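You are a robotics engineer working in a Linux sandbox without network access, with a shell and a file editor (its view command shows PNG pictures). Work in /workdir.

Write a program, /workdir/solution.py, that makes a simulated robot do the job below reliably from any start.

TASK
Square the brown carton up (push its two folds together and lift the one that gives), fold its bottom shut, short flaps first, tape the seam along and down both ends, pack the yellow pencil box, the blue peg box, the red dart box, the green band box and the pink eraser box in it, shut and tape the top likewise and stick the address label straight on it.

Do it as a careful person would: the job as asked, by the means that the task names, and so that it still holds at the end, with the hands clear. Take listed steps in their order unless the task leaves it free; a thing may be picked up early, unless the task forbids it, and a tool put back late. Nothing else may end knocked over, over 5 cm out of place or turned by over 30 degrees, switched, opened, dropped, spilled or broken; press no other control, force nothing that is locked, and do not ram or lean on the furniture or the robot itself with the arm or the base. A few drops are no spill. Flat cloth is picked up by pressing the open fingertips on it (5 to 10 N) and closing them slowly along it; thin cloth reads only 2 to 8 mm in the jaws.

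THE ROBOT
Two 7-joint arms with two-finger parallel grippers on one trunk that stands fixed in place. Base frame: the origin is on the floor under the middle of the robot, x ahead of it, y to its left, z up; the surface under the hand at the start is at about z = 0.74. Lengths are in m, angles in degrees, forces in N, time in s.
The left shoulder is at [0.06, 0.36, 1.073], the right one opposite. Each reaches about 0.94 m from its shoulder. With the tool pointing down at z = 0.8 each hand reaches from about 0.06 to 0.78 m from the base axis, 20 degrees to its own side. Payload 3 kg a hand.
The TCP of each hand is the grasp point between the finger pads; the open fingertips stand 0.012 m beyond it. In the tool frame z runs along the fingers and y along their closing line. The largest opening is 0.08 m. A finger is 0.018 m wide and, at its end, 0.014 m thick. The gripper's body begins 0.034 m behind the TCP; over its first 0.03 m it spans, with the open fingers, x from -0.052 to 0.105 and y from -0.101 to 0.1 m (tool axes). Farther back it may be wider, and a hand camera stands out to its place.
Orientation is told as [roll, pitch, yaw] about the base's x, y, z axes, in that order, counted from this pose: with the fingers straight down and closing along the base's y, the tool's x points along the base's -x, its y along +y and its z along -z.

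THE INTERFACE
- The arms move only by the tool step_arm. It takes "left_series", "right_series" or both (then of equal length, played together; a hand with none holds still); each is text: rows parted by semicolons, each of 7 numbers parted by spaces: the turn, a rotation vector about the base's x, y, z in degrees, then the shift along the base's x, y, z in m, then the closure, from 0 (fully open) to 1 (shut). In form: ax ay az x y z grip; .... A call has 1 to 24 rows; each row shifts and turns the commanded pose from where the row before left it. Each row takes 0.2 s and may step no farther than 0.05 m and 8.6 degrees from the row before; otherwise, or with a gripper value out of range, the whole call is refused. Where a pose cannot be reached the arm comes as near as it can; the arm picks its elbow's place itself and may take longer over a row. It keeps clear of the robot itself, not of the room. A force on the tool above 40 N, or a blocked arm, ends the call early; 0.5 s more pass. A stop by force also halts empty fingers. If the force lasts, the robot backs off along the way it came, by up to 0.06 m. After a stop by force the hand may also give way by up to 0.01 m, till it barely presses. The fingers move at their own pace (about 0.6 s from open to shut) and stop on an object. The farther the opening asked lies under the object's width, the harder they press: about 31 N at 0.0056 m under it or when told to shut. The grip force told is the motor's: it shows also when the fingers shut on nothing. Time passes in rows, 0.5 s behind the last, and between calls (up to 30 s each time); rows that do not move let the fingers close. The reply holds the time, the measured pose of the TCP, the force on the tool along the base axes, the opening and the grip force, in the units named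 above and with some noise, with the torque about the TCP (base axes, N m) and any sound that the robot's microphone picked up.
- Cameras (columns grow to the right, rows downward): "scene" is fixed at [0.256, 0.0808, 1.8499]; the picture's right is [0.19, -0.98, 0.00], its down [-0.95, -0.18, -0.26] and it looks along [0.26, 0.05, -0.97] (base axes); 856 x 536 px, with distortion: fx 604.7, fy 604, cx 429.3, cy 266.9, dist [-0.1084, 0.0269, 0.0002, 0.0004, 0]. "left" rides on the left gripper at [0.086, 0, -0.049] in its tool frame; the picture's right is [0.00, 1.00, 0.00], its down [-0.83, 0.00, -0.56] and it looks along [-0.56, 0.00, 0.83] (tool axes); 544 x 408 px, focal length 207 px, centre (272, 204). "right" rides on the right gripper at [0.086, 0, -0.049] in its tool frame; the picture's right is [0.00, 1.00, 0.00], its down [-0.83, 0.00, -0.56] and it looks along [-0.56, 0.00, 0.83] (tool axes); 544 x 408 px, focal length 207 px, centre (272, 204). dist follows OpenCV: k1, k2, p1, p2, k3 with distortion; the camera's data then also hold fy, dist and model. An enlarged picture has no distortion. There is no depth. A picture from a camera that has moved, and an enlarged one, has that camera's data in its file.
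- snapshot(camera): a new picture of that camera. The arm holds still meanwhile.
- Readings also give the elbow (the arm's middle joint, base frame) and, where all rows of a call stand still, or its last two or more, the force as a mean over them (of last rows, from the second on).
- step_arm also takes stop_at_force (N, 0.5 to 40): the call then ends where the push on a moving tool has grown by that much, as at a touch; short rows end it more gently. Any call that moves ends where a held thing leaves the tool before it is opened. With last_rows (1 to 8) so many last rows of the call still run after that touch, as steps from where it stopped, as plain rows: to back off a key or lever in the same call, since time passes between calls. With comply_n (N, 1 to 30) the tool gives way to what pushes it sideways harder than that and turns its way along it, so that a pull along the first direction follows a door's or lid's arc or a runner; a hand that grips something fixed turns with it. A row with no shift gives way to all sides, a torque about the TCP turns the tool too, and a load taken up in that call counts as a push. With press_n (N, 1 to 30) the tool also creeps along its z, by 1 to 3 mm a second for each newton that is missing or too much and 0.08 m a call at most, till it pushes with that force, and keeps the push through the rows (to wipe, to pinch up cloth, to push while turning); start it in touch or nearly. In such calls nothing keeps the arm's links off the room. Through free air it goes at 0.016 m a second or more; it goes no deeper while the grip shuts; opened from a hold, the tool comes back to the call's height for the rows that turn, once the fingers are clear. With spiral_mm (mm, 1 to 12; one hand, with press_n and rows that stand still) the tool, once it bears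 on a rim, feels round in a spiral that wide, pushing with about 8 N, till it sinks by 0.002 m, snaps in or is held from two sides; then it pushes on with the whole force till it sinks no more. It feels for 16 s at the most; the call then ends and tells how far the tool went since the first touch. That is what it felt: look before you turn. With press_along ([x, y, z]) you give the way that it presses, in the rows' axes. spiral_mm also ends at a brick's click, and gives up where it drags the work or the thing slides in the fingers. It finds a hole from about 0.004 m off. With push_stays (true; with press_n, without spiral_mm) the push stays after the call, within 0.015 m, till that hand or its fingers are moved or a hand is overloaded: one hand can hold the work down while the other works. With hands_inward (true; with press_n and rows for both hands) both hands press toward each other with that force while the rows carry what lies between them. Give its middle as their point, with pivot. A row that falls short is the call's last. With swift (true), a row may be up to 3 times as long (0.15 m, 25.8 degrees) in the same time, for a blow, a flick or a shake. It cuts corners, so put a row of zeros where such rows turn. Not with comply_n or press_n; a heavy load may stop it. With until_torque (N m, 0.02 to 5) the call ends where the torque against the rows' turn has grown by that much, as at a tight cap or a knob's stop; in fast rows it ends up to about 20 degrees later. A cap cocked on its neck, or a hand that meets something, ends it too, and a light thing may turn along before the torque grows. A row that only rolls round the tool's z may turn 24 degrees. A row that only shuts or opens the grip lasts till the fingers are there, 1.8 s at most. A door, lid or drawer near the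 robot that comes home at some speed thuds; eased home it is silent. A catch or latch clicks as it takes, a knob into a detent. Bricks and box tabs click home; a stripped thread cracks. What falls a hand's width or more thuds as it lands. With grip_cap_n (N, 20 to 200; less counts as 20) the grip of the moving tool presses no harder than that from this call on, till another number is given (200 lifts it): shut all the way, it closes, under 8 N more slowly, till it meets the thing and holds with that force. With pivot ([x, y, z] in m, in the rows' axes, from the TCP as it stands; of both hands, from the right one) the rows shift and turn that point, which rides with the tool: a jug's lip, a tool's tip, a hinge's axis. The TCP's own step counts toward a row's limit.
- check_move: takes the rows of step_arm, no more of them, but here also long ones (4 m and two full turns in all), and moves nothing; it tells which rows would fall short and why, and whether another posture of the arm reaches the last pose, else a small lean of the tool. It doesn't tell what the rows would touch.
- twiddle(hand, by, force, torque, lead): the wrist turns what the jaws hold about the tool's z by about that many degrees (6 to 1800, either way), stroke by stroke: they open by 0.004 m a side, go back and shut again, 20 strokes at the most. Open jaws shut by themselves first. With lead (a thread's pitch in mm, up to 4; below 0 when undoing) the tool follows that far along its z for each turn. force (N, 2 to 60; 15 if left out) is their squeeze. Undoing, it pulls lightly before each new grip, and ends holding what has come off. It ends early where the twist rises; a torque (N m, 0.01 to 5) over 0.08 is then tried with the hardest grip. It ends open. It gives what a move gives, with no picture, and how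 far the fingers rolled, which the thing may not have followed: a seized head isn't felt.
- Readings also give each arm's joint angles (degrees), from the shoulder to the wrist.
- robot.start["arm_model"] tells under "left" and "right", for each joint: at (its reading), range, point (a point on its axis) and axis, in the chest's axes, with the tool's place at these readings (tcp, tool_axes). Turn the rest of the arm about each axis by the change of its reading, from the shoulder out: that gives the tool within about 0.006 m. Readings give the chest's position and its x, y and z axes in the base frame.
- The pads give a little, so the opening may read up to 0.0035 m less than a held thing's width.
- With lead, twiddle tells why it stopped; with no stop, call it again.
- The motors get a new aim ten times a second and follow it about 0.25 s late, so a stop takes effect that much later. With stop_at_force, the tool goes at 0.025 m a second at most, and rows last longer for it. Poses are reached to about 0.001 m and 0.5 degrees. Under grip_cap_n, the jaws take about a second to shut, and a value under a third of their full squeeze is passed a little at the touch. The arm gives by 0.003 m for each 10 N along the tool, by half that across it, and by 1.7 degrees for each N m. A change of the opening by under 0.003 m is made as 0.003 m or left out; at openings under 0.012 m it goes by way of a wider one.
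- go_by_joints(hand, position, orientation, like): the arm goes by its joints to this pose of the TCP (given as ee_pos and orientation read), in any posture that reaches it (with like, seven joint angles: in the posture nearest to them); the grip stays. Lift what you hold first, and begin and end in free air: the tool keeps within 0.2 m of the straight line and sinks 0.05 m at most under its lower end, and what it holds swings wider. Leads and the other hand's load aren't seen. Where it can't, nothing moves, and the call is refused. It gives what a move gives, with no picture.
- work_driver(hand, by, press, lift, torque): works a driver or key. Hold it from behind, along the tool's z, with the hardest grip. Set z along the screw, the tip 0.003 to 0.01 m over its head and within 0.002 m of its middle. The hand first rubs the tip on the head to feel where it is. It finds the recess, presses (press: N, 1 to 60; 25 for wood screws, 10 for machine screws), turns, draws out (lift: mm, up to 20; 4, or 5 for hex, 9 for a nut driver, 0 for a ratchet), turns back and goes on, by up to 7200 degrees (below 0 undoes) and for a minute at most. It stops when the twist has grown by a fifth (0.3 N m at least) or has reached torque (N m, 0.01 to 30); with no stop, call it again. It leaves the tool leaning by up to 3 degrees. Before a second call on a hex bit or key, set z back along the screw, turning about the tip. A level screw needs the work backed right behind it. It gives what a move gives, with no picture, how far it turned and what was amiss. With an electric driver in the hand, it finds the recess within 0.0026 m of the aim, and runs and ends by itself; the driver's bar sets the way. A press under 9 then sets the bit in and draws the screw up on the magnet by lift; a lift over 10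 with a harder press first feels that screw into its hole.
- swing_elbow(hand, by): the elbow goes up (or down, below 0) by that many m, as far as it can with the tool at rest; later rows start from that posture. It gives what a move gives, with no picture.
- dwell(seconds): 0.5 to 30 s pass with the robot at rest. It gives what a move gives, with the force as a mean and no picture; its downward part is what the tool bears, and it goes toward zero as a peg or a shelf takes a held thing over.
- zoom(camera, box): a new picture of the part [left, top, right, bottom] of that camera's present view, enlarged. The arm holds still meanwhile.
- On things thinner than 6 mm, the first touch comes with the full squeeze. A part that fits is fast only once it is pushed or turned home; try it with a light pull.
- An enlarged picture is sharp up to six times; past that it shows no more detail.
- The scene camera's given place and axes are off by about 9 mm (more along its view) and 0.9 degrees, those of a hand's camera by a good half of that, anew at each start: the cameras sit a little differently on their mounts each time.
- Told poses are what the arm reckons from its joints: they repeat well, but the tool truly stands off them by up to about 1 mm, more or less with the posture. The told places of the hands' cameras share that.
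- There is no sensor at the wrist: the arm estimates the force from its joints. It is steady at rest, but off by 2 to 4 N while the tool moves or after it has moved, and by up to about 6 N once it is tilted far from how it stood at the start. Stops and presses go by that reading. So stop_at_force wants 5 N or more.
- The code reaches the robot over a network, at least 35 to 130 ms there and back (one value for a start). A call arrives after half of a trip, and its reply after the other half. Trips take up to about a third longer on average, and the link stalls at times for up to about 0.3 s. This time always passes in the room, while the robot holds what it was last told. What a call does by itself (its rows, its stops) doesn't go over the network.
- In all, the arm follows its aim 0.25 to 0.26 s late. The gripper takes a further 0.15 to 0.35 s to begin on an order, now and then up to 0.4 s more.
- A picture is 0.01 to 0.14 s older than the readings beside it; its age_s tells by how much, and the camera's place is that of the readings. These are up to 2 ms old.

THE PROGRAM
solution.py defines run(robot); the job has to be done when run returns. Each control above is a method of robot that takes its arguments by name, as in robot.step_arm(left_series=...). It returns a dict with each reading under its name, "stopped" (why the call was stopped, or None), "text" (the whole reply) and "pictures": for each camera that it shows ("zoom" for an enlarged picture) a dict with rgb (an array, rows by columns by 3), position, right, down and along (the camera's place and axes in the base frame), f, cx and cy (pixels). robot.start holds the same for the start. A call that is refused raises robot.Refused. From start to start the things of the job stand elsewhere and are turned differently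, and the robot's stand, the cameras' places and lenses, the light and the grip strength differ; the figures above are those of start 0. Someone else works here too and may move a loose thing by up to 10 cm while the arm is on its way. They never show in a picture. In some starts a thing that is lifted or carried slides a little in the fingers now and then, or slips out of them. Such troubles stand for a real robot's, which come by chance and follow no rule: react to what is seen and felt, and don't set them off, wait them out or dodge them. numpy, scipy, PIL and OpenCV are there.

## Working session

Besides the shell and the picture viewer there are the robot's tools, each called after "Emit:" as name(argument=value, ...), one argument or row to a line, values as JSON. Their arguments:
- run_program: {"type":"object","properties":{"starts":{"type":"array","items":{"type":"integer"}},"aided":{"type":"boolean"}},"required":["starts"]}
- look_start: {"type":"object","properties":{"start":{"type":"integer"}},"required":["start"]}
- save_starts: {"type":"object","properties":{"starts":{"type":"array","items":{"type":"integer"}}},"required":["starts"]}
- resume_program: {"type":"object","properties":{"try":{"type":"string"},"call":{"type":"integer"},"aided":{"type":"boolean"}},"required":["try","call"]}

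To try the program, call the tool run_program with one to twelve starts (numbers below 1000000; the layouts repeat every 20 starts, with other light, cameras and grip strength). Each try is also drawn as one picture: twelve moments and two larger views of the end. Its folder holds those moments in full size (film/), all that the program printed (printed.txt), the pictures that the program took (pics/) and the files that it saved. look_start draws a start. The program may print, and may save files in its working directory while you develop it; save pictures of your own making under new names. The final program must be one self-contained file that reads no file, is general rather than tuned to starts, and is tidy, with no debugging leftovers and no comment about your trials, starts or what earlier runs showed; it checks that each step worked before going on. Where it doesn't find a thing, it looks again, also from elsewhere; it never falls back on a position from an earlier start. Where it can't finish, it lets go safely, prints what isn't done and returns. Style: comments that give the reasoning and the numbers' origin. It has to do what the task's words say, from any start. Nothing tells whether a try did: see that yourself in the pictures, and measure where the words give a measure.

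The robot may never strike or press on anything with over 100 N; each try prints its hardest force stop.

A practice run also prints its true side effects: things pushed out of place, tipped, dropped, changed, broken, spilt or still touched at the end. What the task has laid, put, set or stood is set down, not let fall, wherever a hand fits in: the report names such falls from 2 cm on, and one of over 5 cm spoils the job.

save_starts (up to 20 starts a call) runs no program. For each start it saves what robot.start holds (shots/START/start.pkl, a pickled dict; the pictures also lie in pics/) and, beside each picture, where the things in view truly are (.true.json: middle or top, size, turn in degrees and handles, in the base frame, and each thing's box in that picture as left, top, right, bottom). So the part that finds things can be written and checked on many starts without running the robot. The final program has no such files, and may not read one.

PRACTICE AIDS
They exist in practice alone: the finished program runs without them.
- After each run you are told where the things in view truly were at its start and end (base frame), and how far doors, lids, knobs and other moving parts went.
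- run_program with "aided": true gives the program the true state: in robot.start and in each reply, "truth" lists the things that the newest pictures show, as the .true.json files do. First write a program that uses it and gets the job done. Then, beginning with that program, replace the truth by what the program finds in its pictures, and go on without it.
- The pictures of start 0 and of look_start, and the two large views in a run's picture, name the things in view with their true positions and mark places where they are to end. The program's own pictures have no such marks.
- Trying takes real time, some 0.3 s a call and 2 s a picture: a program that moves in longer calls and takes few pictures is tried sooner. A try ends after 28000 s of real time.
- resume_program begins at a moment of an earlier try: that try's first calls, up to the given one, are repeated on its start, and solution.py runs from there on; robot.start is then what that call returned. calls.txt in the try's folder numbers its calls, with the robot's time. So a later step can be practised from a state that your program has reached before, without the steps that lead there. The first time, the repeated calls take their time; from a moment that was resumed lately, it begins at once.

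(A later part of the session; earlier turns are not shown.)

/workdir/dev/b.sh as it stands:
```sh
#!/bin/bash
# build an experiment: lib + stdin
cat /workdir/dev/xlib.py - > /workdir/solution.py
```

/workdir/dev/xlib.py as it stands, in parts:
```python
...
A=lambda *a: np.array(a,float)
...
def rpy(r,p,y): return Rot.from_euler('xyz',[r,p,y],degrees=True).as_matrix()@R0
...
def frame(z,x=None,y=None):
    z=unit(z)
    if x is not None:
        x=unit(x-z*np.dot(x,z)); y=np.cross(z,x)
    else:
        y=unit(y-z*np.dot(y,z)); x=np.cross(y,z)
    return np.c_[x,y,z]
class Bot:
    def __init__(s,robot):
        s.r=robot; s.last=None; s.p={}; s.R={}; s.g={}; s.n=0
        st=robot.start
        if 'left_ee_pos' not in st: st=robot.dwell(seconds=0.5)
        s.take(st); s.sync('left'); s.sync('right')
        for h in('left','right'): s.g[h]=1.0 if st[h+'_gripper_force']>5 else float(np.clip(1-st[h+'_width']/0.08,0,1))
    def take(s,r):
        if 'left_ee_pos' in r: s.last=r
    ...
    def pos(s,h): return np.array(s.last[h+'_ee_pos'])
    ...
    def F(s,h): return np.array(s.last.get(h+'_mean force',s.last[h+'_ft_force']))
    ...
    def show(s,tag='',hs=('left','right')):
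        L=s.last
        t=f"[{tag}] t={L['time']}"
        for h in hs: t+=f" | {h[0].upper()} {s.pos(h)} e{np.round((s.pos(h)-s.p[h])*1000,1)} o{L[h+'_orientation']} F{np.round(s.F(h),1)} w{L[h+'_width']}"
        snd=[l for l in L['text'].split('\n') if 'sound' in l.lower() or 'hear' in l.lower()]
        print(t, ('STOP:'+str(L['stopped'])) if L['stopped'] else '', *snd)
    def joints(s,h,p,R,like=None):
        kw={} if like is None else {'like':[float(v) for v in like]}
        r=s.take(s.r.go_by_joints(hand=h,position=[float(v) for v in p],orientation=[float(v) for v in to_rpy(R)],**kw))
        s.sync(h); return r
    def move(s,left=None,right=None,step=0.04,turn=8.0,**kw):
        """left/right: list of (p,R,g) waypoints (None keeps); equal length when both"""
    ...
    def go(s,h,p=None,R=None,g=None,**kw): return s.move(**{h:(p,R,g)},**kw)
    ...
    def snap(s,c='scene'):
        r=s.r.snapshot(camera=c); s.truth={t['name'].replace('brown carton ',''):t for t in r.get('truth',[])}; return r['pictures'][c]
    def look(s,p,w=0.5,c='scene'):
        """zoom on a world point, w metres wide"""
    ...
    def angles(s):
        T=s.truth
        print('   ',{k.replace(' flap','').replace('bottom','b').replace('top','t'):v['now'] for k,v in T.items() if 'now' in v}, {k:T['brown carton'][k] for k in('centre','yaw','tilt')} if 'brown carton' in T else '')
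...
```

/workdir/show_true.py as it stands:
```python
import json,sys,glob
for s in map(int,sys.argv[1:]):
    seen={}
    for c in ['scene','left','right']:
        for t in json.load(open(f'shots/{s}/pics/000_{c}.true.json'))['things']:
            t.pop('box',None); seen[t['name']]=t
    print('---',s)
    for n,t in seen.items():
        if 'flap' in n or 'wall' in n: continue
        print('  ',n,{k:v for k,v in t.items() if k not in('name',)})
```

View /workdir/pics/m.png

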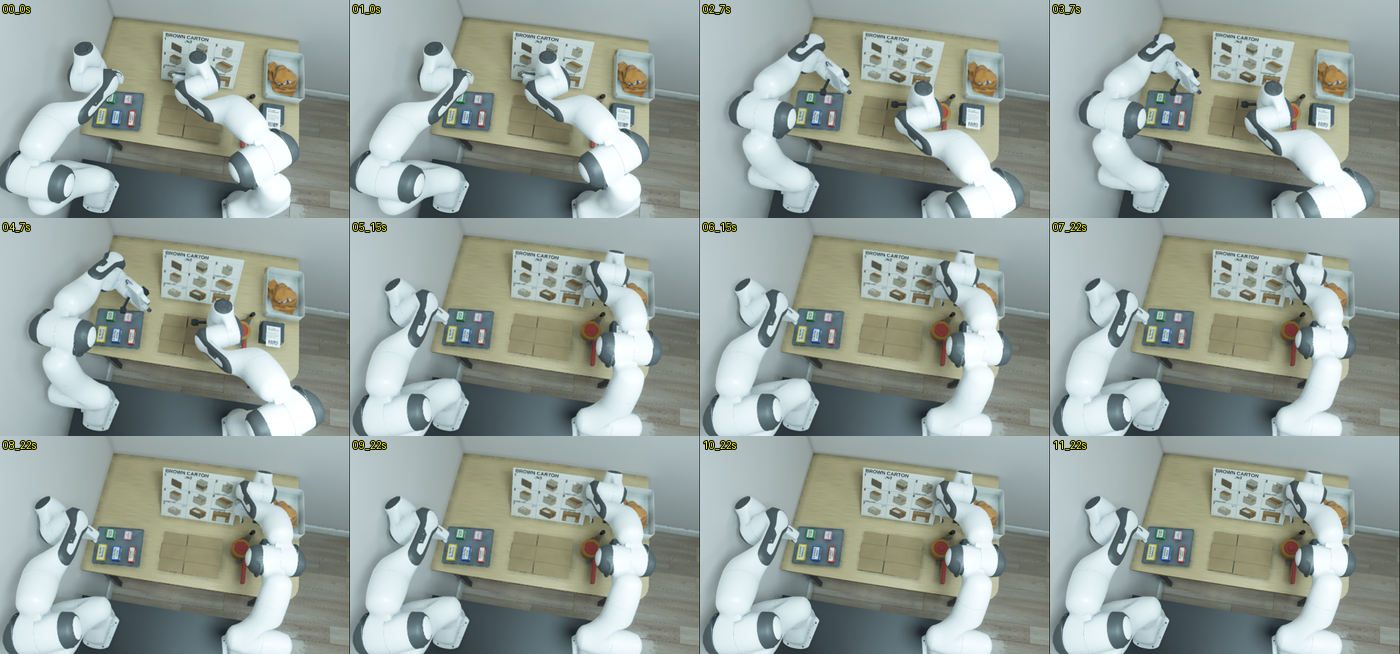

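View /workdir/pics/r.png

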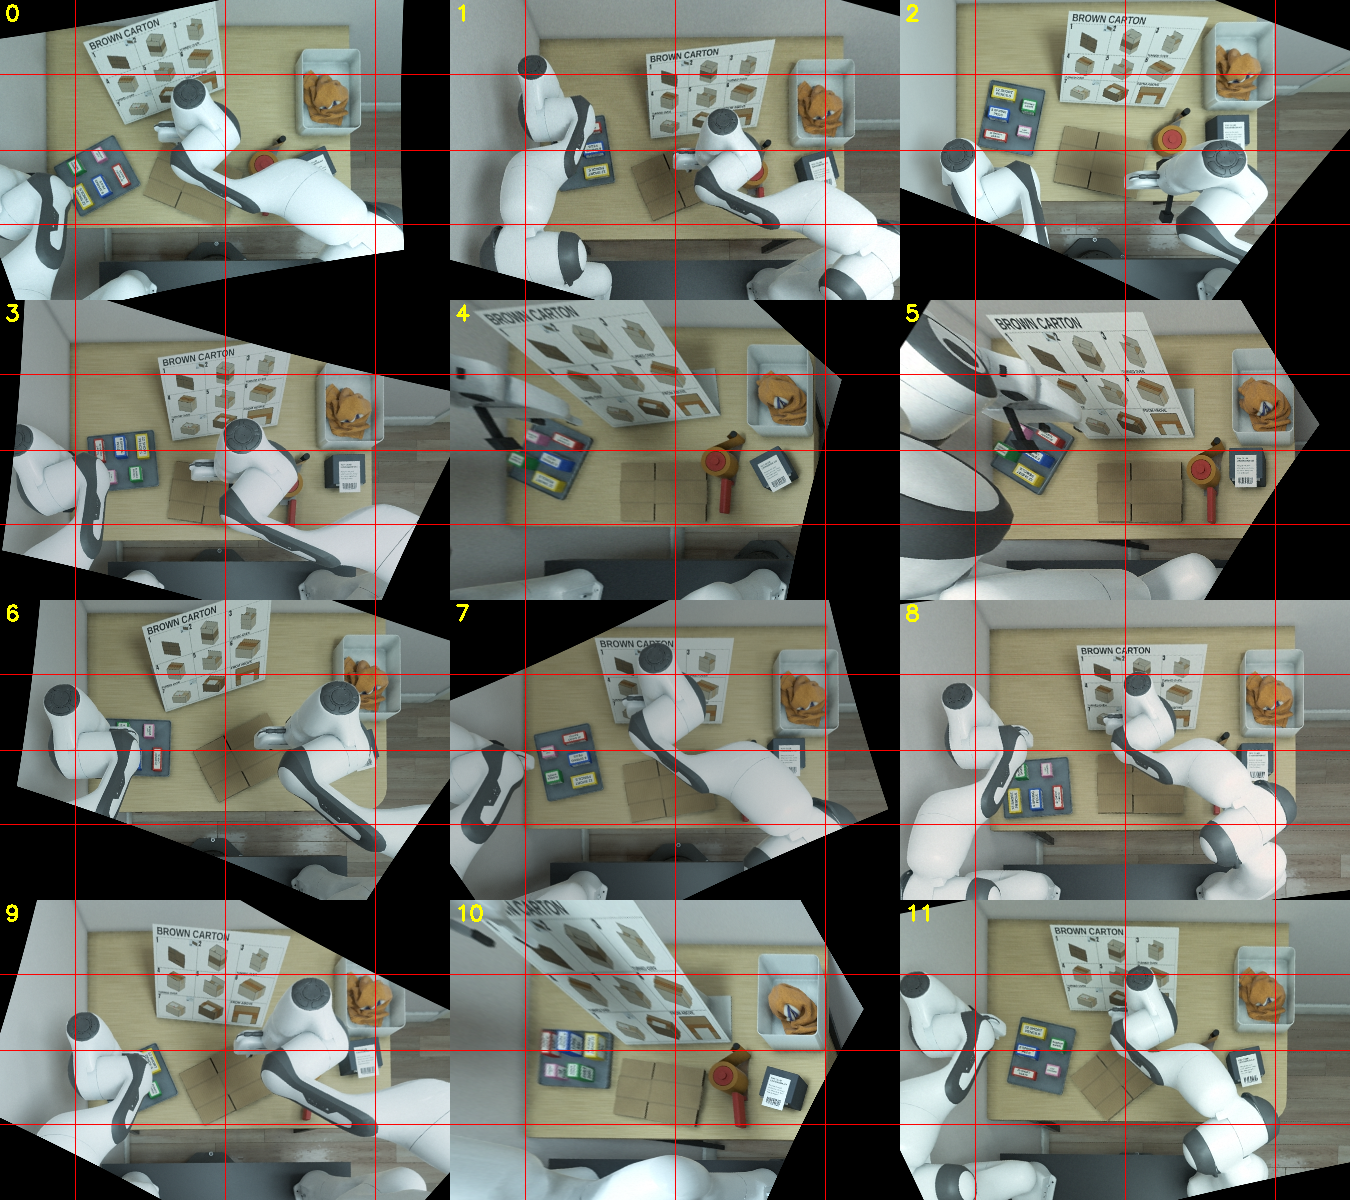

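```bash
cd /workdir; cat > dev/rect.py <<'E'
import pickle,numpy as np,cv2,json
def rect(p,z=0.74,x0=0.0,x1=1.2,y0=-0.9,y1=0.9,res=0.004):
    xs=np.arange(x1,x0,-res); ys=np.arange(y1,y0,-res)
    P=np.stack(np.broadcast_arrays(xs[:,None],ys[None,:],z),-1)-p['position']
    a=P@p['right']/(P@p['along']); b=P@p['down']/(P@p['along']); r=a*a+b*b; k=p.get('dist',[0,0]); s=1+k[0]*r+k[1]*r*r
    return cv2.remap(p['rgb'],(p['cx']+p['f']*a*s).astype('f4'),(p['cy']+p.get('fy',p['f'])*b*s).astype('f4'),cv2.INTER_LINEAR)
E
python3 - <<'E'
import sys; sys.path.insert(0,'dev')
from rect import *
ims=[]
for s in range(20):
    d=pickle.load(open(f'shots/{s}/start.pkl','rb')); p=d['pictures']['scene']
    print(s,p['position'].round(2),p['along'].round(2),p['f'],p['rgb'].shape[:2],'L',np.round(d['left_ee_pos'],2),'R',np.round(d['right_ee_pos'],2),d['left_orientation'],d['chest position'],d['arm_model']['left']['point'][0],d['pictures']['left']['f'])
    if s<12: continue
    im=rect(p).copy()
    for x in(0.3,0.6,0.9): cv2.line(im,(0,int((1.2-x)/.004)),(449,int((1.2-x)/.004)),(255,0,0),1)
    for y in(-.6,0,.6): cv2.line(im,(int((.9-y)/.004),0),(int((.9-y)/.004),299),(255,0,0),1)
    cv2.putText(im,str(s),(5,20),0,.7,(255,255,0),2); ims.append(im)
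ims.append(im*0)
cv2.imwrite('pics/r.png',np.vstack([np.hstack(ims[i:i+3]) for i in range(0,9,3)])[...,::-1])
E
```

```text
0 [0.26 0.08 1.85] [ 0.26  0.05 -0.97] 604.7 (536, 856) L [0.38 0.55 1.01] R [0.56 0.11 0.98] [-0.1, 0.0, 0.1] [-0.0002, -0.0001, 1.073] [0.06, 0.36, 0.0] 206.9
1 [-0.03  0.11  2.18] [ 0.35 -0.11 -0.93] 654.1 (536, 856) L [0.54 0.39 1.05] R [ 0.41 -0.06  1.05] [0.0, 0.0, 0.0] [0.0, 0.0001, 1.0729] [0.06, 0.36, 0.0] 206.9
2 [0.29 0.36 1.8 ] [ 0.34 -0.15 -0.93] 598.0 (536, 856) L [0.43 0.52 1.02] R [0.41 0.04 1.06] [0.0, 0.0, 0.0] [-0.0001, 0.0, 1.073] [0.06, 0.36, 0.0] 206.9
3 [0.19 0.12 1.86] [ 0.24 -0.07 -0.97] 635.4 (536, 856) L [0.41 0.48 1.04] R [0.41 0.05 1.07] [0.0, 0.0, 0.1] [-0.0001, -0.0003, 1.073] [0.06, 0.36, 0.0] 206.9
4 [ 0.27 -0.75  1.49] [ 0.16  0.68 -0.71] 554.8 (536, 856) L [0.4  0.48 1.06] R [0.56 0.03 1.01] [0.2, 0.0, -0.1] [0.0001, -0.0, 1.073] [0.06, 0.36, 0.0] 206.9
5 [ 0.09 -0.68  1.55] [ 0.36  0.57 -0.74] 615.6 (536, 856) L [0.48 0.36 1.06] R [ 0.48 -0.06  1.02] [0.0, 0.1, 0.1] [-0.0, -0.0, 1.0729] [0.06, 0.36, 0.0] 206.9
6 [0.27 0.12 1.82] [ 0.33 -0.13 -0.94] 622.0 (536, 856) L [0.52 0.38 1.03] R [ 0.5  -0.14  1.06] [0.0, 0.0, 0.1] [-0.0, -0.0001, 1.073] [0.06, 0.36, 0.0] 206.9
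7 [ 0.25 -0.03  1.86] [ 0.21  0.1  -0.97] 594.4 (536, 856) L [0.47 0.49 1.01] R [0.62 0.02 1.01] [0.0, 0.0, 0.0] [-0.0, 0.0, 1.0729] [0.06, 0.36, 0.0] 206.9
8 [ 0.02 -0.05  2.18] [ 0.32  0.05 -0.94] 654.1 (536, 856) L [0.49 0.36 1.08] R [ 0.56 -0.04  0.99] [0.0, 0.0, 0.0] [0.0001, 0.0, 1.0731] [0.06, 0.36, 0.0] 206.9
9 [0.17 0.16 1.83] [ 0.25 -0.13 -0.96] 556.9 (536, 856) L [0.45 0.37 0.99] R [ 0.48 -0.08  1.05] [0.0, 0.0, 0.0] [-0.0, 0.0001, 1.0729] [0.06, 0.36, 0.0] 206.9
10 [ 0.12 -0.83  1.38] [ 0.37  0.75 -0.55] 547.6 (536, 856) L [0.48 0.4  1.08] R [ 0.62 -0.01  1.04] [0.0, 0.0, 0.0] [-0.0001, -0.0, 1.073] [0.06, 0.36, 0.0] 206.9
11 [ 0.07 -0.16  2.14] [ 0.33  0.08 -0.94] 654.1 (536, 856) L [0.5  0.4  1.08] R [ 0.56 -0.1   1.01] [0.0, 0.0, 0.1] [0.0001, -0.0001, 1.073] [0.06, 0.36, 0.0] 206.9
12 [ 0.29 -0.06  1.84] [ 0.25  0.04 -0.97] 645.0 (536, 856) L [0.4  0.34 0.99] R [ 0.41 -0.05  1.05] [0.1, 0.1, 0.0] [-0.0002, -0.0001, 1.073] [0.06, 0.36, 0.0] 206.9
13 [0.14 0.26 2.16] [ 0.3  -0.19 -0.93] 654.1 (536, 856) L [0.43 0.32 0.98] R [ 0.55 -0.12  1.06] [0.0, 0.1, 0.0] [-0.0, 0.0, 1.0729] [0.06, 0.36, 0.0] 206.9
14 [0.28 0.12 1.83] [ 0.16 -0.11 -0.98] 486.4 (536, 856) L [0.45 0.31 1.06] R [ 0.41 -0.04  1.08] [0.1, 0.1, 0.0] [0.0002, -0.0, 1.073] [0.06, 0.36, 0.0] 206.9
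15 [ 0.08 -0.61  1.51] [ 0.38  0.59 -0.71] 587.6 (536, 856) L [0.44 0.41 1.06] R [ 0.65 -0.03  1.02] [0.0, -0.1, 0.1] [-0.0001, -0.0001, 1.073] [0.06, 0.36, 0.0] 206.9
16 [0.38 0.18 1.85] [ 0.21 -0.12 -0.97] 646.0 (536, 856) L [0.53 0.45 1.01] R [ 0.48 -0.06  1.03] [-0.1, 0.1, 0.1] [-0.0001, 0.0001, 1.0731] [0.06, 0.36, 0.0] 206.9
17 [-0.09  0.13  2.16] [ 0.37 -0.1  -0.92] 654.1 (536, 856) L [0.54 0.44 0.98] R [ 0.58 -0.13  1.08] [0.0, 0.0, 0.0] [0.0001, 0.0002, 1.0728] [0.06, 0.36, 0.0] 206.9
18 [-0.09 -0.88  1.1 ] [ 0.64  0.73 -0.22] 654.1 (536, 856) L [0.52 0.35 1.  ] R [ 0.66 -0.11  1.06] [0.0, 0.1, 0.0] [-0.0001, 0.0001, 1.073] [0.06, 0.36, 0.0] 206.9
19 [ 0.09 -0.67  1.37] [ 0.55  0.64 -0.54] 654.1 (536, 856) L [0.51 0.46 1.  ] R [0.63 0.01 0.99] [0.0, 0.1, 0.0] [-0.0, -0.0002, 1.0731] [0.06, 0.36, 0.0] 206.9
```

View /workdir/pics/r.png

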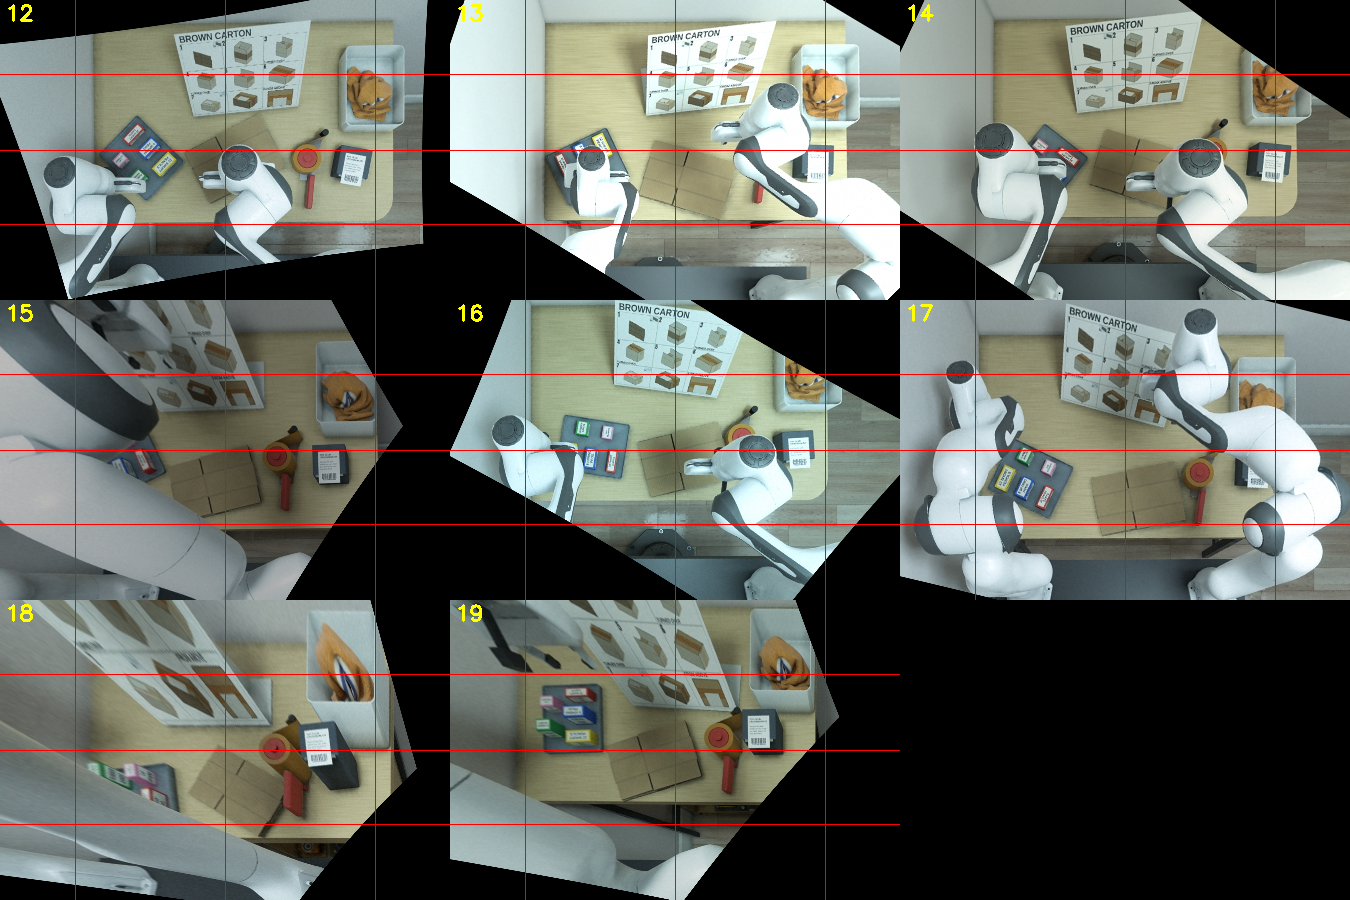

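```bash
cd /workdir
dev/b.sh <<'E'
def run(robot):
    b=Bot(robot); C=A(.478,-.05,.8)
    RL=frame(A(0,-np.sin(.6),-np.cos(.6)),x=Y); RR=frame(A(0,np.sin(.6),-np.cos(.6)),x=-Y)
    # lowest corner of the finger relative to the TCP
    def tip(R): return R@A(-.009,0,.012),R@A(.009,0,.012)
    print(tip(RL),tip(RR))
    RL=frame(A(0,-np.sin(.6),-np.cos(.6)),x=Y)
    b.move(left=(A(.478,.15,.85),RL,.5),right=(A(.478,-.25,.87),RR,.5)); b.show('pre')
    b.move(left=(A(.478,.145,.757),),right=(A(.478,-.245,.757),)); b.show('down')
    b.look(C,.6); b.angles()
    for i in range(8):
        b.move(left=(b.p['left']+A(0,-.002,0),),right=(b.p['right']+A(0,.002,0),)); b.show(i)
    b.look(C,.6); b.angles()
    b.snap('left'); b.snap('right')
E
```

```text
(no output)
```

Emit:
run_program(
  starts=[8],
  aided=true,
)

```text
start 8: the program ran to its end; ended at 11 s after 14 calls; force stops 1, the hardest at 40 N; side effects: kit gun is still touched; picture: runs/005_start8/film.png
truly, at the start (base frame, m): brown carton middle [0.478, 0.02, 0.742], turned -90.0 degrees; yellow pencil box middle [0.41, 0.441, 0.754], turned 4.0 degrees; brown carton inside top [0.438, 0.02, 0.813], turned -90.0 degrees; blue peg box middle [0.413, 0.356, 0.76], turned 4.0 degrees; red dart box middle [0.422, 0.272, 0.755], turned 4.0 degrees; green band box middle [0.521, 0.415, 0.761], turned 4.0 degrees; pink eraser box middle [0.528, 0.315, 0.757], turned 4.0 degrees; address label middle [0.522, -0.485, 0.815], turned -90.0 degrees; brown carton back top flap middle [0.559, -0.12, 0.751], turned to 0.0 degrees (shut 90.0, open 0.0); brown carton front top flap middle [0.559, 0.02, 0.742], turned to 0.0 degrees (shut 90.0, open 0.0); brown carton left top flap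 middle [0.555, 0.05, 0.748], turned to 0.0 degrees (shut 90.0, open 0.0); brown carton back wall middle [0.478, -0.12, 0.751], turned to 178.0 degrees (shut 90.0, open 0.0); brown carton left wall middle [0.478, 0.05, 0.748], turned to 2.0 degrees (shut 90.0, open 0.0); carton leaflet middle [0.788, -0.055, 0.873], turned -90.0 degrees; brown carton back bottom flap middle [0.397, -0.12, 0.751], turned to 0.0 degrees (shut 90.0, open 0.0); brown carton front bottom flap middle [0.397, 0.02, 0.742], turned to 0.0 degrees (shut 90.0, open 0.0)
truly, at the end (base frame, m): brown carton middle [0.478, 0.02, 0.742], turned -90.0 degrees; brown carton inside top [0.438, 0.02, 0.813], turned -90.0 degrees; blue peg box middle [0.413, 0.356, 0.76], turned 4.0 degrees; red dart box middle [0.423, 0.273, 0.755], turned 6.0 degrees; green band box middle [0.521, 0.415, 0.761], turned 4.0 degrees; pink eraser box middle [0.528, 0.315, 0.757], turned 4.0 degrees; brown carton left wall middle [0.478, 0.05, 0.748], turned to 2.0 degrees (shut 90.0, open 0.0); brown carton right wall middle [0.478, -0.15, 0.744], turned to 2.0 degrees (shut 90.0, open 0.0); red tape gun middle [0.504, -0.309, 0.769], turned -12.0 degrees; brown carton left bottom flap middle [0.401, 0.05, 0.748], turned to 0.0 degrees (shut 90.0, open 0.0); brown carton left top flap middle [0.555, 0.05, 0.748], turned to 0.0 degrees (shut 90.0, open 0.0); brown carton back wall middle [0.478, -0.12, 0.751], turned to 178.0 degrees (shut 90.0, open 0.0); brown carton front bottom flap middle [0.397, 0.02, 0.742], turned to 0.0 degrees (shut 90.0, open 0.0); brown carton front top flap middle [0.559, 0.02, 0.742], turned to 0.0 degrees (shut 90.0, open 0.0); brown carton back top flap middle [0.559, -0.12, 0.751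], turned to 0.0 degrees (shut 90.0, open 0.0); brown carton back bottom flap middle [0.397, -0.12, 0.751], turned to 0.0 degrees (shut 90.0, open 0.0)
truly, parts that move: brown carton back top flap turns from 90 (shut) to 0 (open) degrees: 0 at the start, 0 to 0 on the way, 0 at the end; brown carton front top flap turns from 90 (shut) to 0 (open) degrees: 0 at the start, 0 to 0 on the way, 0 at the end; brown carton left top flap turns from 90 (shut) to 0 (open) degrees: 0 at the start, 0 to 0 on the way, 0 at the end; brown carton back wall turns from 90 (shut) to 0 (open) degrees: 178 at the start, 178 to 178 on the way, 178 at the end; brown carton left wall turns from 90 (shut) to 0 (open) degrees: 2 at the start, 2 to 2 on the way, 2 at the end; brown carton back bottom flap turns from 90 (shut) to 0 (open) degrees: 0 at the start, 0 to 0 on the way, 0 at the end; brown carton front bottom flap turns from 90 (shut) to 0 (open) degrees: 0 at the start, 0 to 0 on the way, 0 at the end; brown carton left bottom flap turns from 90 (shut) to 0 (open) degrees: 0 at the start, 0 to 0 on the way, 0 at the end
  ,  0.0142, -0.0048]), array([ 0.    , -0.0007, -0.015 ]))
[pre] t=3.0 | L [0.4779 0.1495 0.85  ] e[-0.1 -0.5  0. ] o[0.3, -34.5, -90.1] F[ 1.2  0.  -0.4] w0.0399 | R [ 0.4773 -0.2502  0.87  ] e[-0.7 -0.2  0. ] o[-0.2, -34.3, 90.2] F[-1.   3.4  0.2] w0.0399 
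[down] t=4.2 | L [0.4768 0.1454 0.7751] e[0. 0. 0.] o[0.0, -33.9, -89.9] F[-2.1 -0.3  9.4] w0.0399 | R [ 0.4785 -0.2474  0.7853] e[0. 0. 0.] o[-0.2, -34.2, 90.2] F[-0.5  0.5  1.6] w0.0399 STOP:stopped in row 3 (right hand): the force on the tool passed its limit at 40 N (the readings are from after the stop); the commanded pose is now the measured one
    {'left wall': 2.0, 'left b': 0.0, 'left t': 0.0, 'back wall': 178.0, 'front b': 0.0, 'front t': 0.0, 'back t': 0.0} {'centre': [0.478, 0.02, 0.742], 'yaw': -90.0, 'tilt': 0}
[0] t=5.0 | L [0.4779 0.1437 0.7756] e[1.1 0.3 0.5] o[0.1, -34.2, -89.9] F[ 1.8  0.8 -0.8] w0.0399 | R [ 0.4785 -0.2454  0.7853] e[0. 0. 0.] o[-0.1, -34.3, 90.1] F[-2.2  1.3  3.1] w0.0399 
[1] t=5.8 | L [0.4774 0.1419 0.7757] e[0.6 0.5 0.6] o[0.1, -34.3, -89.9] F[ 1.6  2.4 -1.5] w0.0399 | R [ 0.4787 -0.2433  0.7855] e[0.2 0.1 0.2] o[-0.1, -34.3, 90.1] F[-1.2  0.2  2.2] w0.0399 
[2] t=6.5 | L [0.4778 0.1401 0.7757] e[1.  0.7 0.6] o[0.1, -34.3, -89.9] F[ 0.8  2.4 -2. ] w0.0399 | R [ 0.4785 -0.2412  0.7858] e[0.  0.2 0.5] o[-0.1, -34.3, 90.1] F[-2.   0.   2.8] w0.0399 
[3] t=7.3 | L [0.4774 0.1377 0.776 ] e[0.6 0.3 0.9] o[0.1, -34.3, -89.9] F[ 1.9  1.2 -2.1] w0.0399 | R [ 0.4792 -0.2393  0.7858] e[0.7 0.1 0.5] o[-0.1, -34.3, 90.1] F[-1.5  0.9  2.8] w0.0399 
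[4] t=8.0 | L [0.4775 0.1357 0.7758] e[0.7 0.3 0.7] o[0.1, -34.3, -89.9] F[ 0.8 -0.4 -1.7] w0.0399 | R [ 0.4786 -0.2373  0.7858] e[0.1 0.1 0.5] o[-0.1, -34.3, 90.1] F[-1.1  0.3  2.7] w0.0399 
[5] t=8.8 | L [0.4778 0.1338 0.7756] e[1.  0.4 0.5] o[0.1, -34.2, -89.9] F[ 1.2  0.4 -1. ] w0.0399 | R [ 0.4785 -0.2354  0.7856] e[0.  0.  0.3] o[0.0, -34.3, 90.1] F[-1.6  0.4  1. ] w0.0399 
[6] t=9.7 | L [0.4773 0.1316 0.7759] e[0.5 0.2 0.8] o[0.1, -34.2, -89.9] F[ 1.9  1.3 -1.3] w0.0399 | R [ 0.4792 -0.2334  0.7859] e[0.7 0.  0.6] o[-0.1, -34.3, 90.1] F[-0.5  0.1  0.8] w0.0399 
[7] t=10.4 | L [0.4775 0.1296 0.7758] e[0.7 0.2 0.7] o[0.1, -34.2, -89.9] F[1.8 1.7 0.1] w0.0399 | R [ 0.4789 -0.2314  0.7858] e[0.4 0.  0.5] o[-0.1, -34.3, 90.2] F[-1.   0.5  1.3] w0.0399 
    {'left wall': 2.0, 'left b': 0.0, 'left t': 0.0, 'back wall': 178.0, 'front b': 0.0, 'front t': 0.0, 'back t': 0.0} {'centre': [0.478, 0.02, 0.742], 'yaw': -90.0, 'tilt': 0}
```

```bash
cd /workdir; python3 dev/mont.py last 2 600
```

```text
/workdir/runs/005_start8 4 (1200, 900)
```

View /workdir/pics/m.png

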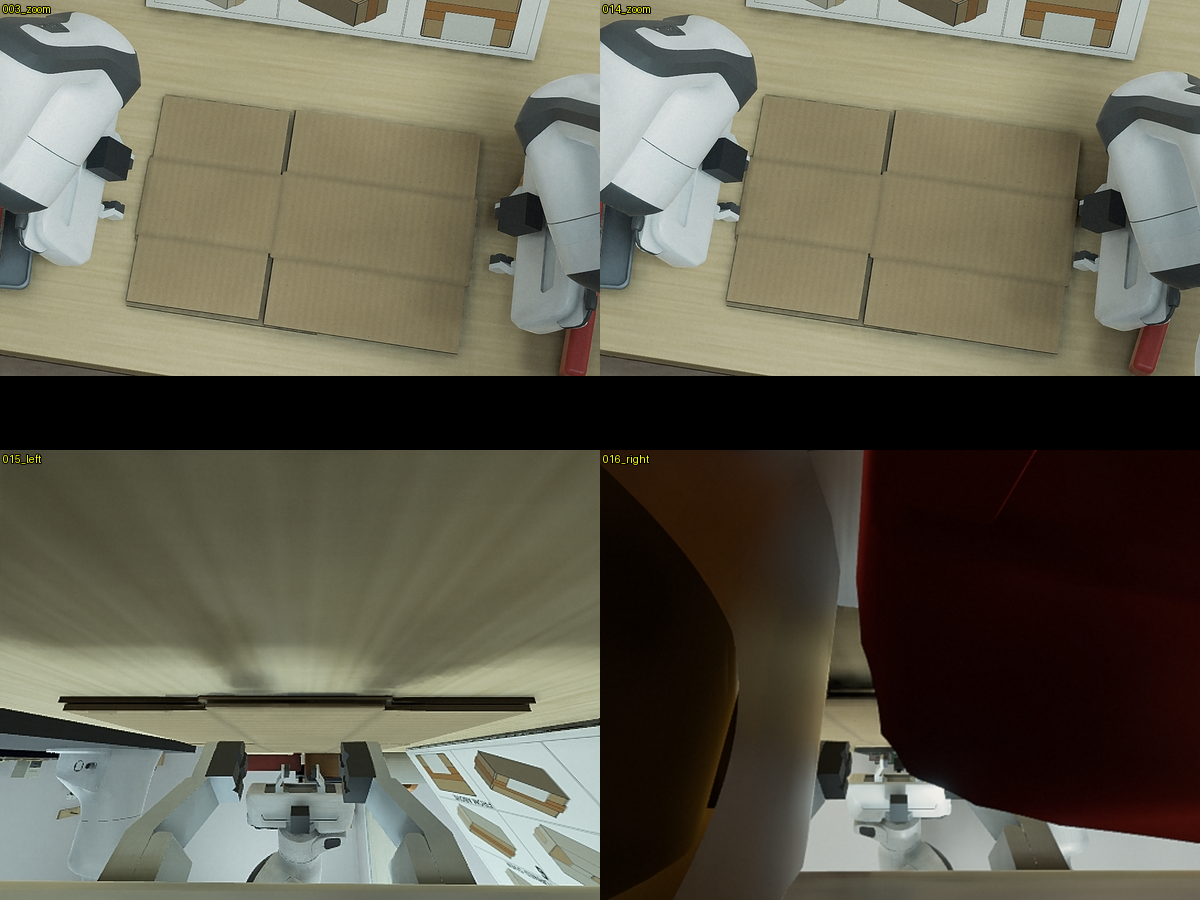

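```bash
cd /workdir
dev/b.sh <<'E'
def run(robot):
    b=Bot(robot); C=A(.478,-.02,.8)
    RL=rpy(0,0,-90); RR=rpy(0,0,-90)
    b.move(left=(A(.478,.14,.85),RL,.5),right=(A(.478,-.234,.87),RR,.5)); b.show('pre')
    b.move(left=(A(.478,.133,.7535),),right=(A(.478,-.234,.7535),)); b.show('down')
    for i in range(5):
        b.move(left=(b.p['left']+A(0,-.0008,0),),right=(b.p['right']+A(0,.0012,0),)); b.show(i)
    b.look(C,.5); b.angles()
    for th in (5,10,15,20,30,40):
        t=np.radians(th)
        b.go('right',A(.478,-.08-.14*np.cos(t)-.009+.002,.7535+.14*np.sin(t))); b.show(th)
        if th in(10,40): b.look(C,.5); b.angles()
    b.snap('left')
E
```

```text
(no output)
```

Emit:
run_program(
  starts=[8],
  aided=true,
)

```text
start 8: the program ran to its end; ended at 13 s after 17 calls; force stops 0; side effects: kit carton right is still touched; kit carton left is still touched; picture: runs/006_start8/film.png
truly, at the start (base frame, m): brown carton middle [0.478, 0.02, 0.742], turned -90.0 degrees; yellow pencil box middle [0.41, 0.441, 0.754], turned 4.0 degrees; brown carton inside top [0.438, 0.02, 0.813], turned -90.0 degrees; blue peg box middle [0.413, 0.356, 0.76], turned 4.0 degrees; red dart box middle [0.422, 0.272, 0.755], turned 4.0 degrees; green band box middle [0.521, 0.415, 0.761], turned 4.0 degrees; pink eraser box middle [0.528, 0.315, 0.757], turned 4.0 degrees; address label middle [0.522, -0.485, 0.815], turned -90.0 degrees; brown carton back top flap middle [0.559, -0.12, 0.751], turned to 0.0 degrees (shut 90.0, open 0.0); brown carton front top flap middle [0.559, 0.02, 0.742], turned to 0.0 degrees (shut 90.0, open 0.0); brown carton left top flap middle [0.555, 0.05, 0.748], turned to 0.0 degrees (shut 90.0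, open 0.0); brown carton back wall middle [0.478, -0.12, 0.751], turned to 178.0 degrees (shut 90.0, open 0.0); brown carton left wall middle [0.478, 0.05, 0.748], turned to 2.0 degrees (shut 90.0, open 0.0); carton leaflet middle [0.788, -0.055, 0.873], turned -90.0 degrees; brown carton back bottom flap middle [0.397, -0.12, 0.751], turned to 0.0 degrees (shut 90.0, open 0.0); brown carton front bottom flap middle [0.397, 0.02, 0.742], turned to 0.0 degrees (shut 90.0, open 0.0)
truly, at the end (base frame, m): brown carton middle [0.478, 0.034, 0.768], turned -90.0 degrees; brown carton inside top [0.439, 0.053, 0.837], turned -90.0 degrees; red dart box middle [0.422, 0.272, 0.755], turned 4.0 degrees; address label middle [0.522, -0.485, 0.815], turned -90.0 degrees; brown carton left wall middle [0.478, 0.065, 0.766], turned to 2.0 degrees (shut 90.0, open 0.0); brown carton left top flap middle [0.556, 0.065, 0.766], turned to 0.0 degrees (shut 90.0, open 0.0); brown carton left bottom flap middle [0.401, 0.065, 0.766], turned to 0.0 degrees (shut 90.0, open 0.0); brown carton back wall middle [0.479, -0.098, 0.814], turned to 178.0 degrees (shut 90.0, open 0.0); brown carton right bottom flap middle [0.401, -0.129, 0.816], turned to -0.0 degrees (shut 90.0, open 0.0); brown carton front top flap middle [0.56, 0.034, 0.768], turned to 0.0 degrees (shut 90.0, open 0.0); brown carton front bottom flap middle [0.397, 0.034, 0.768], turned to 0.0 degrees (shut 90.0, open 0.0); brown carton back bottom flap middle [0.397, -0.098, 0.814], turned to 0.0 degrees (shut 90.0, open 0.0); brown carton back top flap middle [0.56, -0.098, 0.814], turned to 0.0 degrees (shut 90.0, open 0.0); red tape gun middle [0.504, -0.324, 0.769], turned 0.0 degrees; grey stock tray middle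 [0.463, 0.36, 0.746], turned 4.0 degrees; label feeder middle [0.548, -0.485, 0.777], turned -90.0 degrees
truly, parts that move: brown carton back top flap turns from 90 (shut) to 0 (open) degrees: 0 at the start, 0 to 0 on the way, 0 at the end; brown carton front top flap turns from 90 (shut) to 0 (open) degrees: 0 at the start, 0 to 0 on the way, 0 at the end; brown carton left top flap turns from 90 (shut) to 0 (open) degrees: 0 at the start, 0 to 0 on the way, 0 at the end; brown carton back wall turns from 90 (shut) to 0 (open) degrees: 178 at the start, 178 to 178 on the way, 178 at the end; brown carton left wall turns from 90 (shut) to 0 (open) degrees: 2 at the start, 2 to 2 on the way, 2 at the end; brown carton back bottom flap turns from 90 (shut) to 0 (open) degrees: 0 at the start, 0 to 0 on the way, 0 at the end; brown carton front bottom flap turns from 90 (shut) to 0 (open) degrees: 0 at the start, 0 to 0 on the way, 0 at the end; brown carton left bottom flap turns from 90 (shut) to 0 (open) degrees: 0 at the start, 0 to 0 on the way, 0 at the end
4 0.7532] e[ 0.4 -0.  -0.3] o[-0.1, -0.2, -90.0] F[ 1.   1.1 -0.8] w0.0399 | R [ 0.4777 -0.2318  0.7532] e[-0.3 -0.2 -0.3] o[0.0, 0.1, -89.9] F[-0.7  1.4  1.7] w0.0399 
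[2] t=6.4 | L [0.4773 0.1301 0.7529] e[-0.7 -0.5 -0.6] o[-0.1, -0.2, -90.0] F[ 1.1  1.8 -1.3] w0.0399 | R [ 0.4775 -0.2306  0.7529] e[-0.5 -0.2 -0.6] o[0.0, 0.1, -89.9] F[-0.3  1.7  2.2] w0.0399 
[3] t=7.1 | L [0.4781 0.1301 0.7531] e[ 0.1  0.3 -0.4] o[-0.1, -0.2, -90.0] F[ 0.1  1.5 -0.9] w0.0399 | R [ 0.4786 -0.2292  0.7531] e[ 0.6  0.  -0.4] o[0.0, 0.1, -89.9] F[-0.7  1.8  1.6] w0.0399 
[4] t=7.8 | L [0.4782 0.1291 0.7531] e[ 0.2  0.1 -0.4] o[-0.1, -0.2, -90.0] F[-0.5  1.9 -0.3] w0.0399 | R [ 0.4777 -0.2283  0.7529] e[-0.3 -0.3 -0.6] o[0.0, 0.1, -89.9] F[-0.1  1.3  1.3] w0.0399 
    {'left wall': 2.0, 'back wall': 178.0, 'left t': 0.0, 'left b': 0.0, 'back b': 0.0, 'back t': 0.0, 'front t': 0.0} {'centre': [0.478, 0.021, 0.742], 'yaw': -90.0, 'tilt': 0}
[5] t=8.7 | L [0.478  0.1298 0.7529] e[ 0.   0.8 -0.6] o[-0.1, -0.1, -90.0] F[-0.5  3.9 -0.1] w0.0399 | R [ 0.4772 -0.2269  0.7652] e[-0.8 -0.4 -0.5] o[0.1, 0.1, -89.9] F[-2.1  0.  -0.1] w0.0399 
[10] t=9.4 | L [0.4781 0.1302 0.7529] e[ 0.1  1.2 -0.6] o[-0.1, -0.1, -89.9] F[ 0.5  3.9 -0.4] w0.0399 | R [ 0.4778 -0.226   0.7771] e[-0.2 -1.1 -0.7] o[0.0, 0.1, -89.9] F[-0.9 -0.5 -0.7] w0.0399 
    {'left wall': 2.0, 'back wall': 178.0, 'left t': 0.0, 'left b': 0.0, 'front t': 0.0, 'front b': 0.0, 'back b': 0.0} {'centre': [0.478, 0.022, 0.749], 'yaw': -90.0, 'tilt': 4}
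[15] t=10.2 | L [0.4782 0.1311 0.7528] e[ 0.2  2.1 -0.7] o[-0.1, 0.0, -89.9] F[0.6 5.1 0.1] w0.0399 | R [ 0.4777 -0.2242  0.7889] e[-0.3 -2.  -0.8] o[0.0, 0.0, -90.0] F[-0.1 -3.2 -0.1] w0.0399 
[20] t=10.9 | L [0.4782 0.1321 0.7527] e[ 0.2  3.1 -0.8] o[-0.2, 0.0, -89.9] F[0.9 7.3 0.2] w0.0399 | R [ 0.4783 -0.2215  0.8009] e[ 0.3 -2.9 -0.5] o[0.0, -0.1, -90.0] F[-0.9 -6.   1.1] w0.0399 
[30] t=11.7 | L [0.4782 0.1356 0.7526] e[ 0.2  6.6 -0.9] o[-0.2, 0.2, -89.8] F[ 0.1 16.   0.3] w0.0399 | R [ 0.478  -0.2138  0.8235] e[ 0.  -5.6  0. ] o[-0.1, -0.3, -90.1] F[  0.6 -16.    3.9] w0.0399 
[40] t=12.5 | L [0.4789 0.1397 0.7525] e[ 0.9 10.7 -1. ] o[-0.2, 0.4, -89.7] F[ 0.6 27.6  2.6] w0.0399 | R [ 0.4788 -0.2043  0.8445] e[  0.8 -10.1   1. ] o[-0.2, -0.4, -90.0] F[ -0.3 -26.    8.6] w0.0399 
    {'left wall': 2.0, 'left t': 0.0, 'left b': 0.0, 'back wall': 178.0, 'right b': -0.0, 'front t': 0.0, 'front b': 0.0, 'back b': 0.0} {'centre': [0.478, 0.034, 0.768], 'yaw': -90.0, 'tilt': 16}
```

```bash
cd /workdir; python3 dev/mont.py last 2 500
```

```text
/workdir/runs/006_start8 4 (1000, 750)
```

View /workdir/pics/m.png

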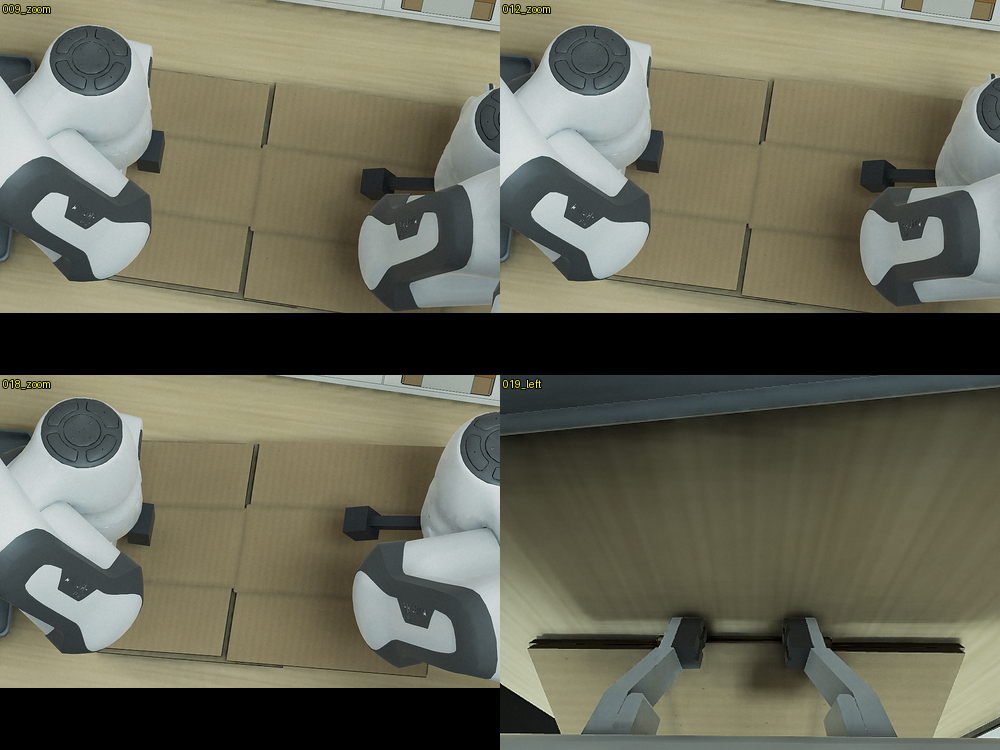

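```bash
cd /workdir; python3 - <<'E'
s=open('dev/xlib.py').read()
s=s.replace('''t+=f" | {h[0].upper()} {s.pos(h)} e{np.round((s.pos(h)-s.p[h])*1000,1)} o{L[h+'_orientation']} F{np.round(s.F(h),1)} w{L[h+'_width']}"''','''t+=f" |{h[0].upper()} {f3(s.pos(h)*1000,0)} e{f3((s.pos(h)-s.p[h])*1000)} F{f3(s.F(h))} w{L[h+'_width']*1000:.0f}"''')
s=s.replace("class Bot:","def f3(v,n=1): return '('+','.join(f'{x:.{n}f}' for x in v)+')'\nclass Bot:")
s=s.replace('''t=f"[{tag}] t={L['time']}"''','''t=f"[{tag}]"''')
s=s.replace("('STOP:'+str(L['stopped']))","('STOP:'+str(L['stopped'])[:90])")
open('dev/xlib.py','w').write(s)
E
dev/b.sh <<'E'
def run(robot):
    b=Bot(robot); C=A(.478,-.04,.8)
    RL=rpy(0,0,90); RR=rpy(0,0,90)
    RL=rpy(0,0,-90); RR=rpy(0,0,-90)
    b.move(left=(A(.478,.14,.85),RL,.5),right=(A(.478,-.234,.87),RR,.5))
    b.move(left=(A(.478,.131,.7535),),right=(A(.478,-.231,.7535),))
    for i in range(7):
        b.move(left=(b.p['left']+A(0,-.0015,0),),right=(b.p['right']+A(0,.0015,0),)); b.show(i)
    b.look(C,.5); b.angles()
    p0=b.p['left'].copy()
    for th in (2,5,10,15,20):
        t=np.radians(th)
        b.go('left',p0+A(0,-.2*(1-np.cos(t)),.2*np.sin(t))); b.show(th)
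        if th in(5,20): b.look(C,.5); b.angles()
    b.snap('left')
E
```

```text
(no output)
```

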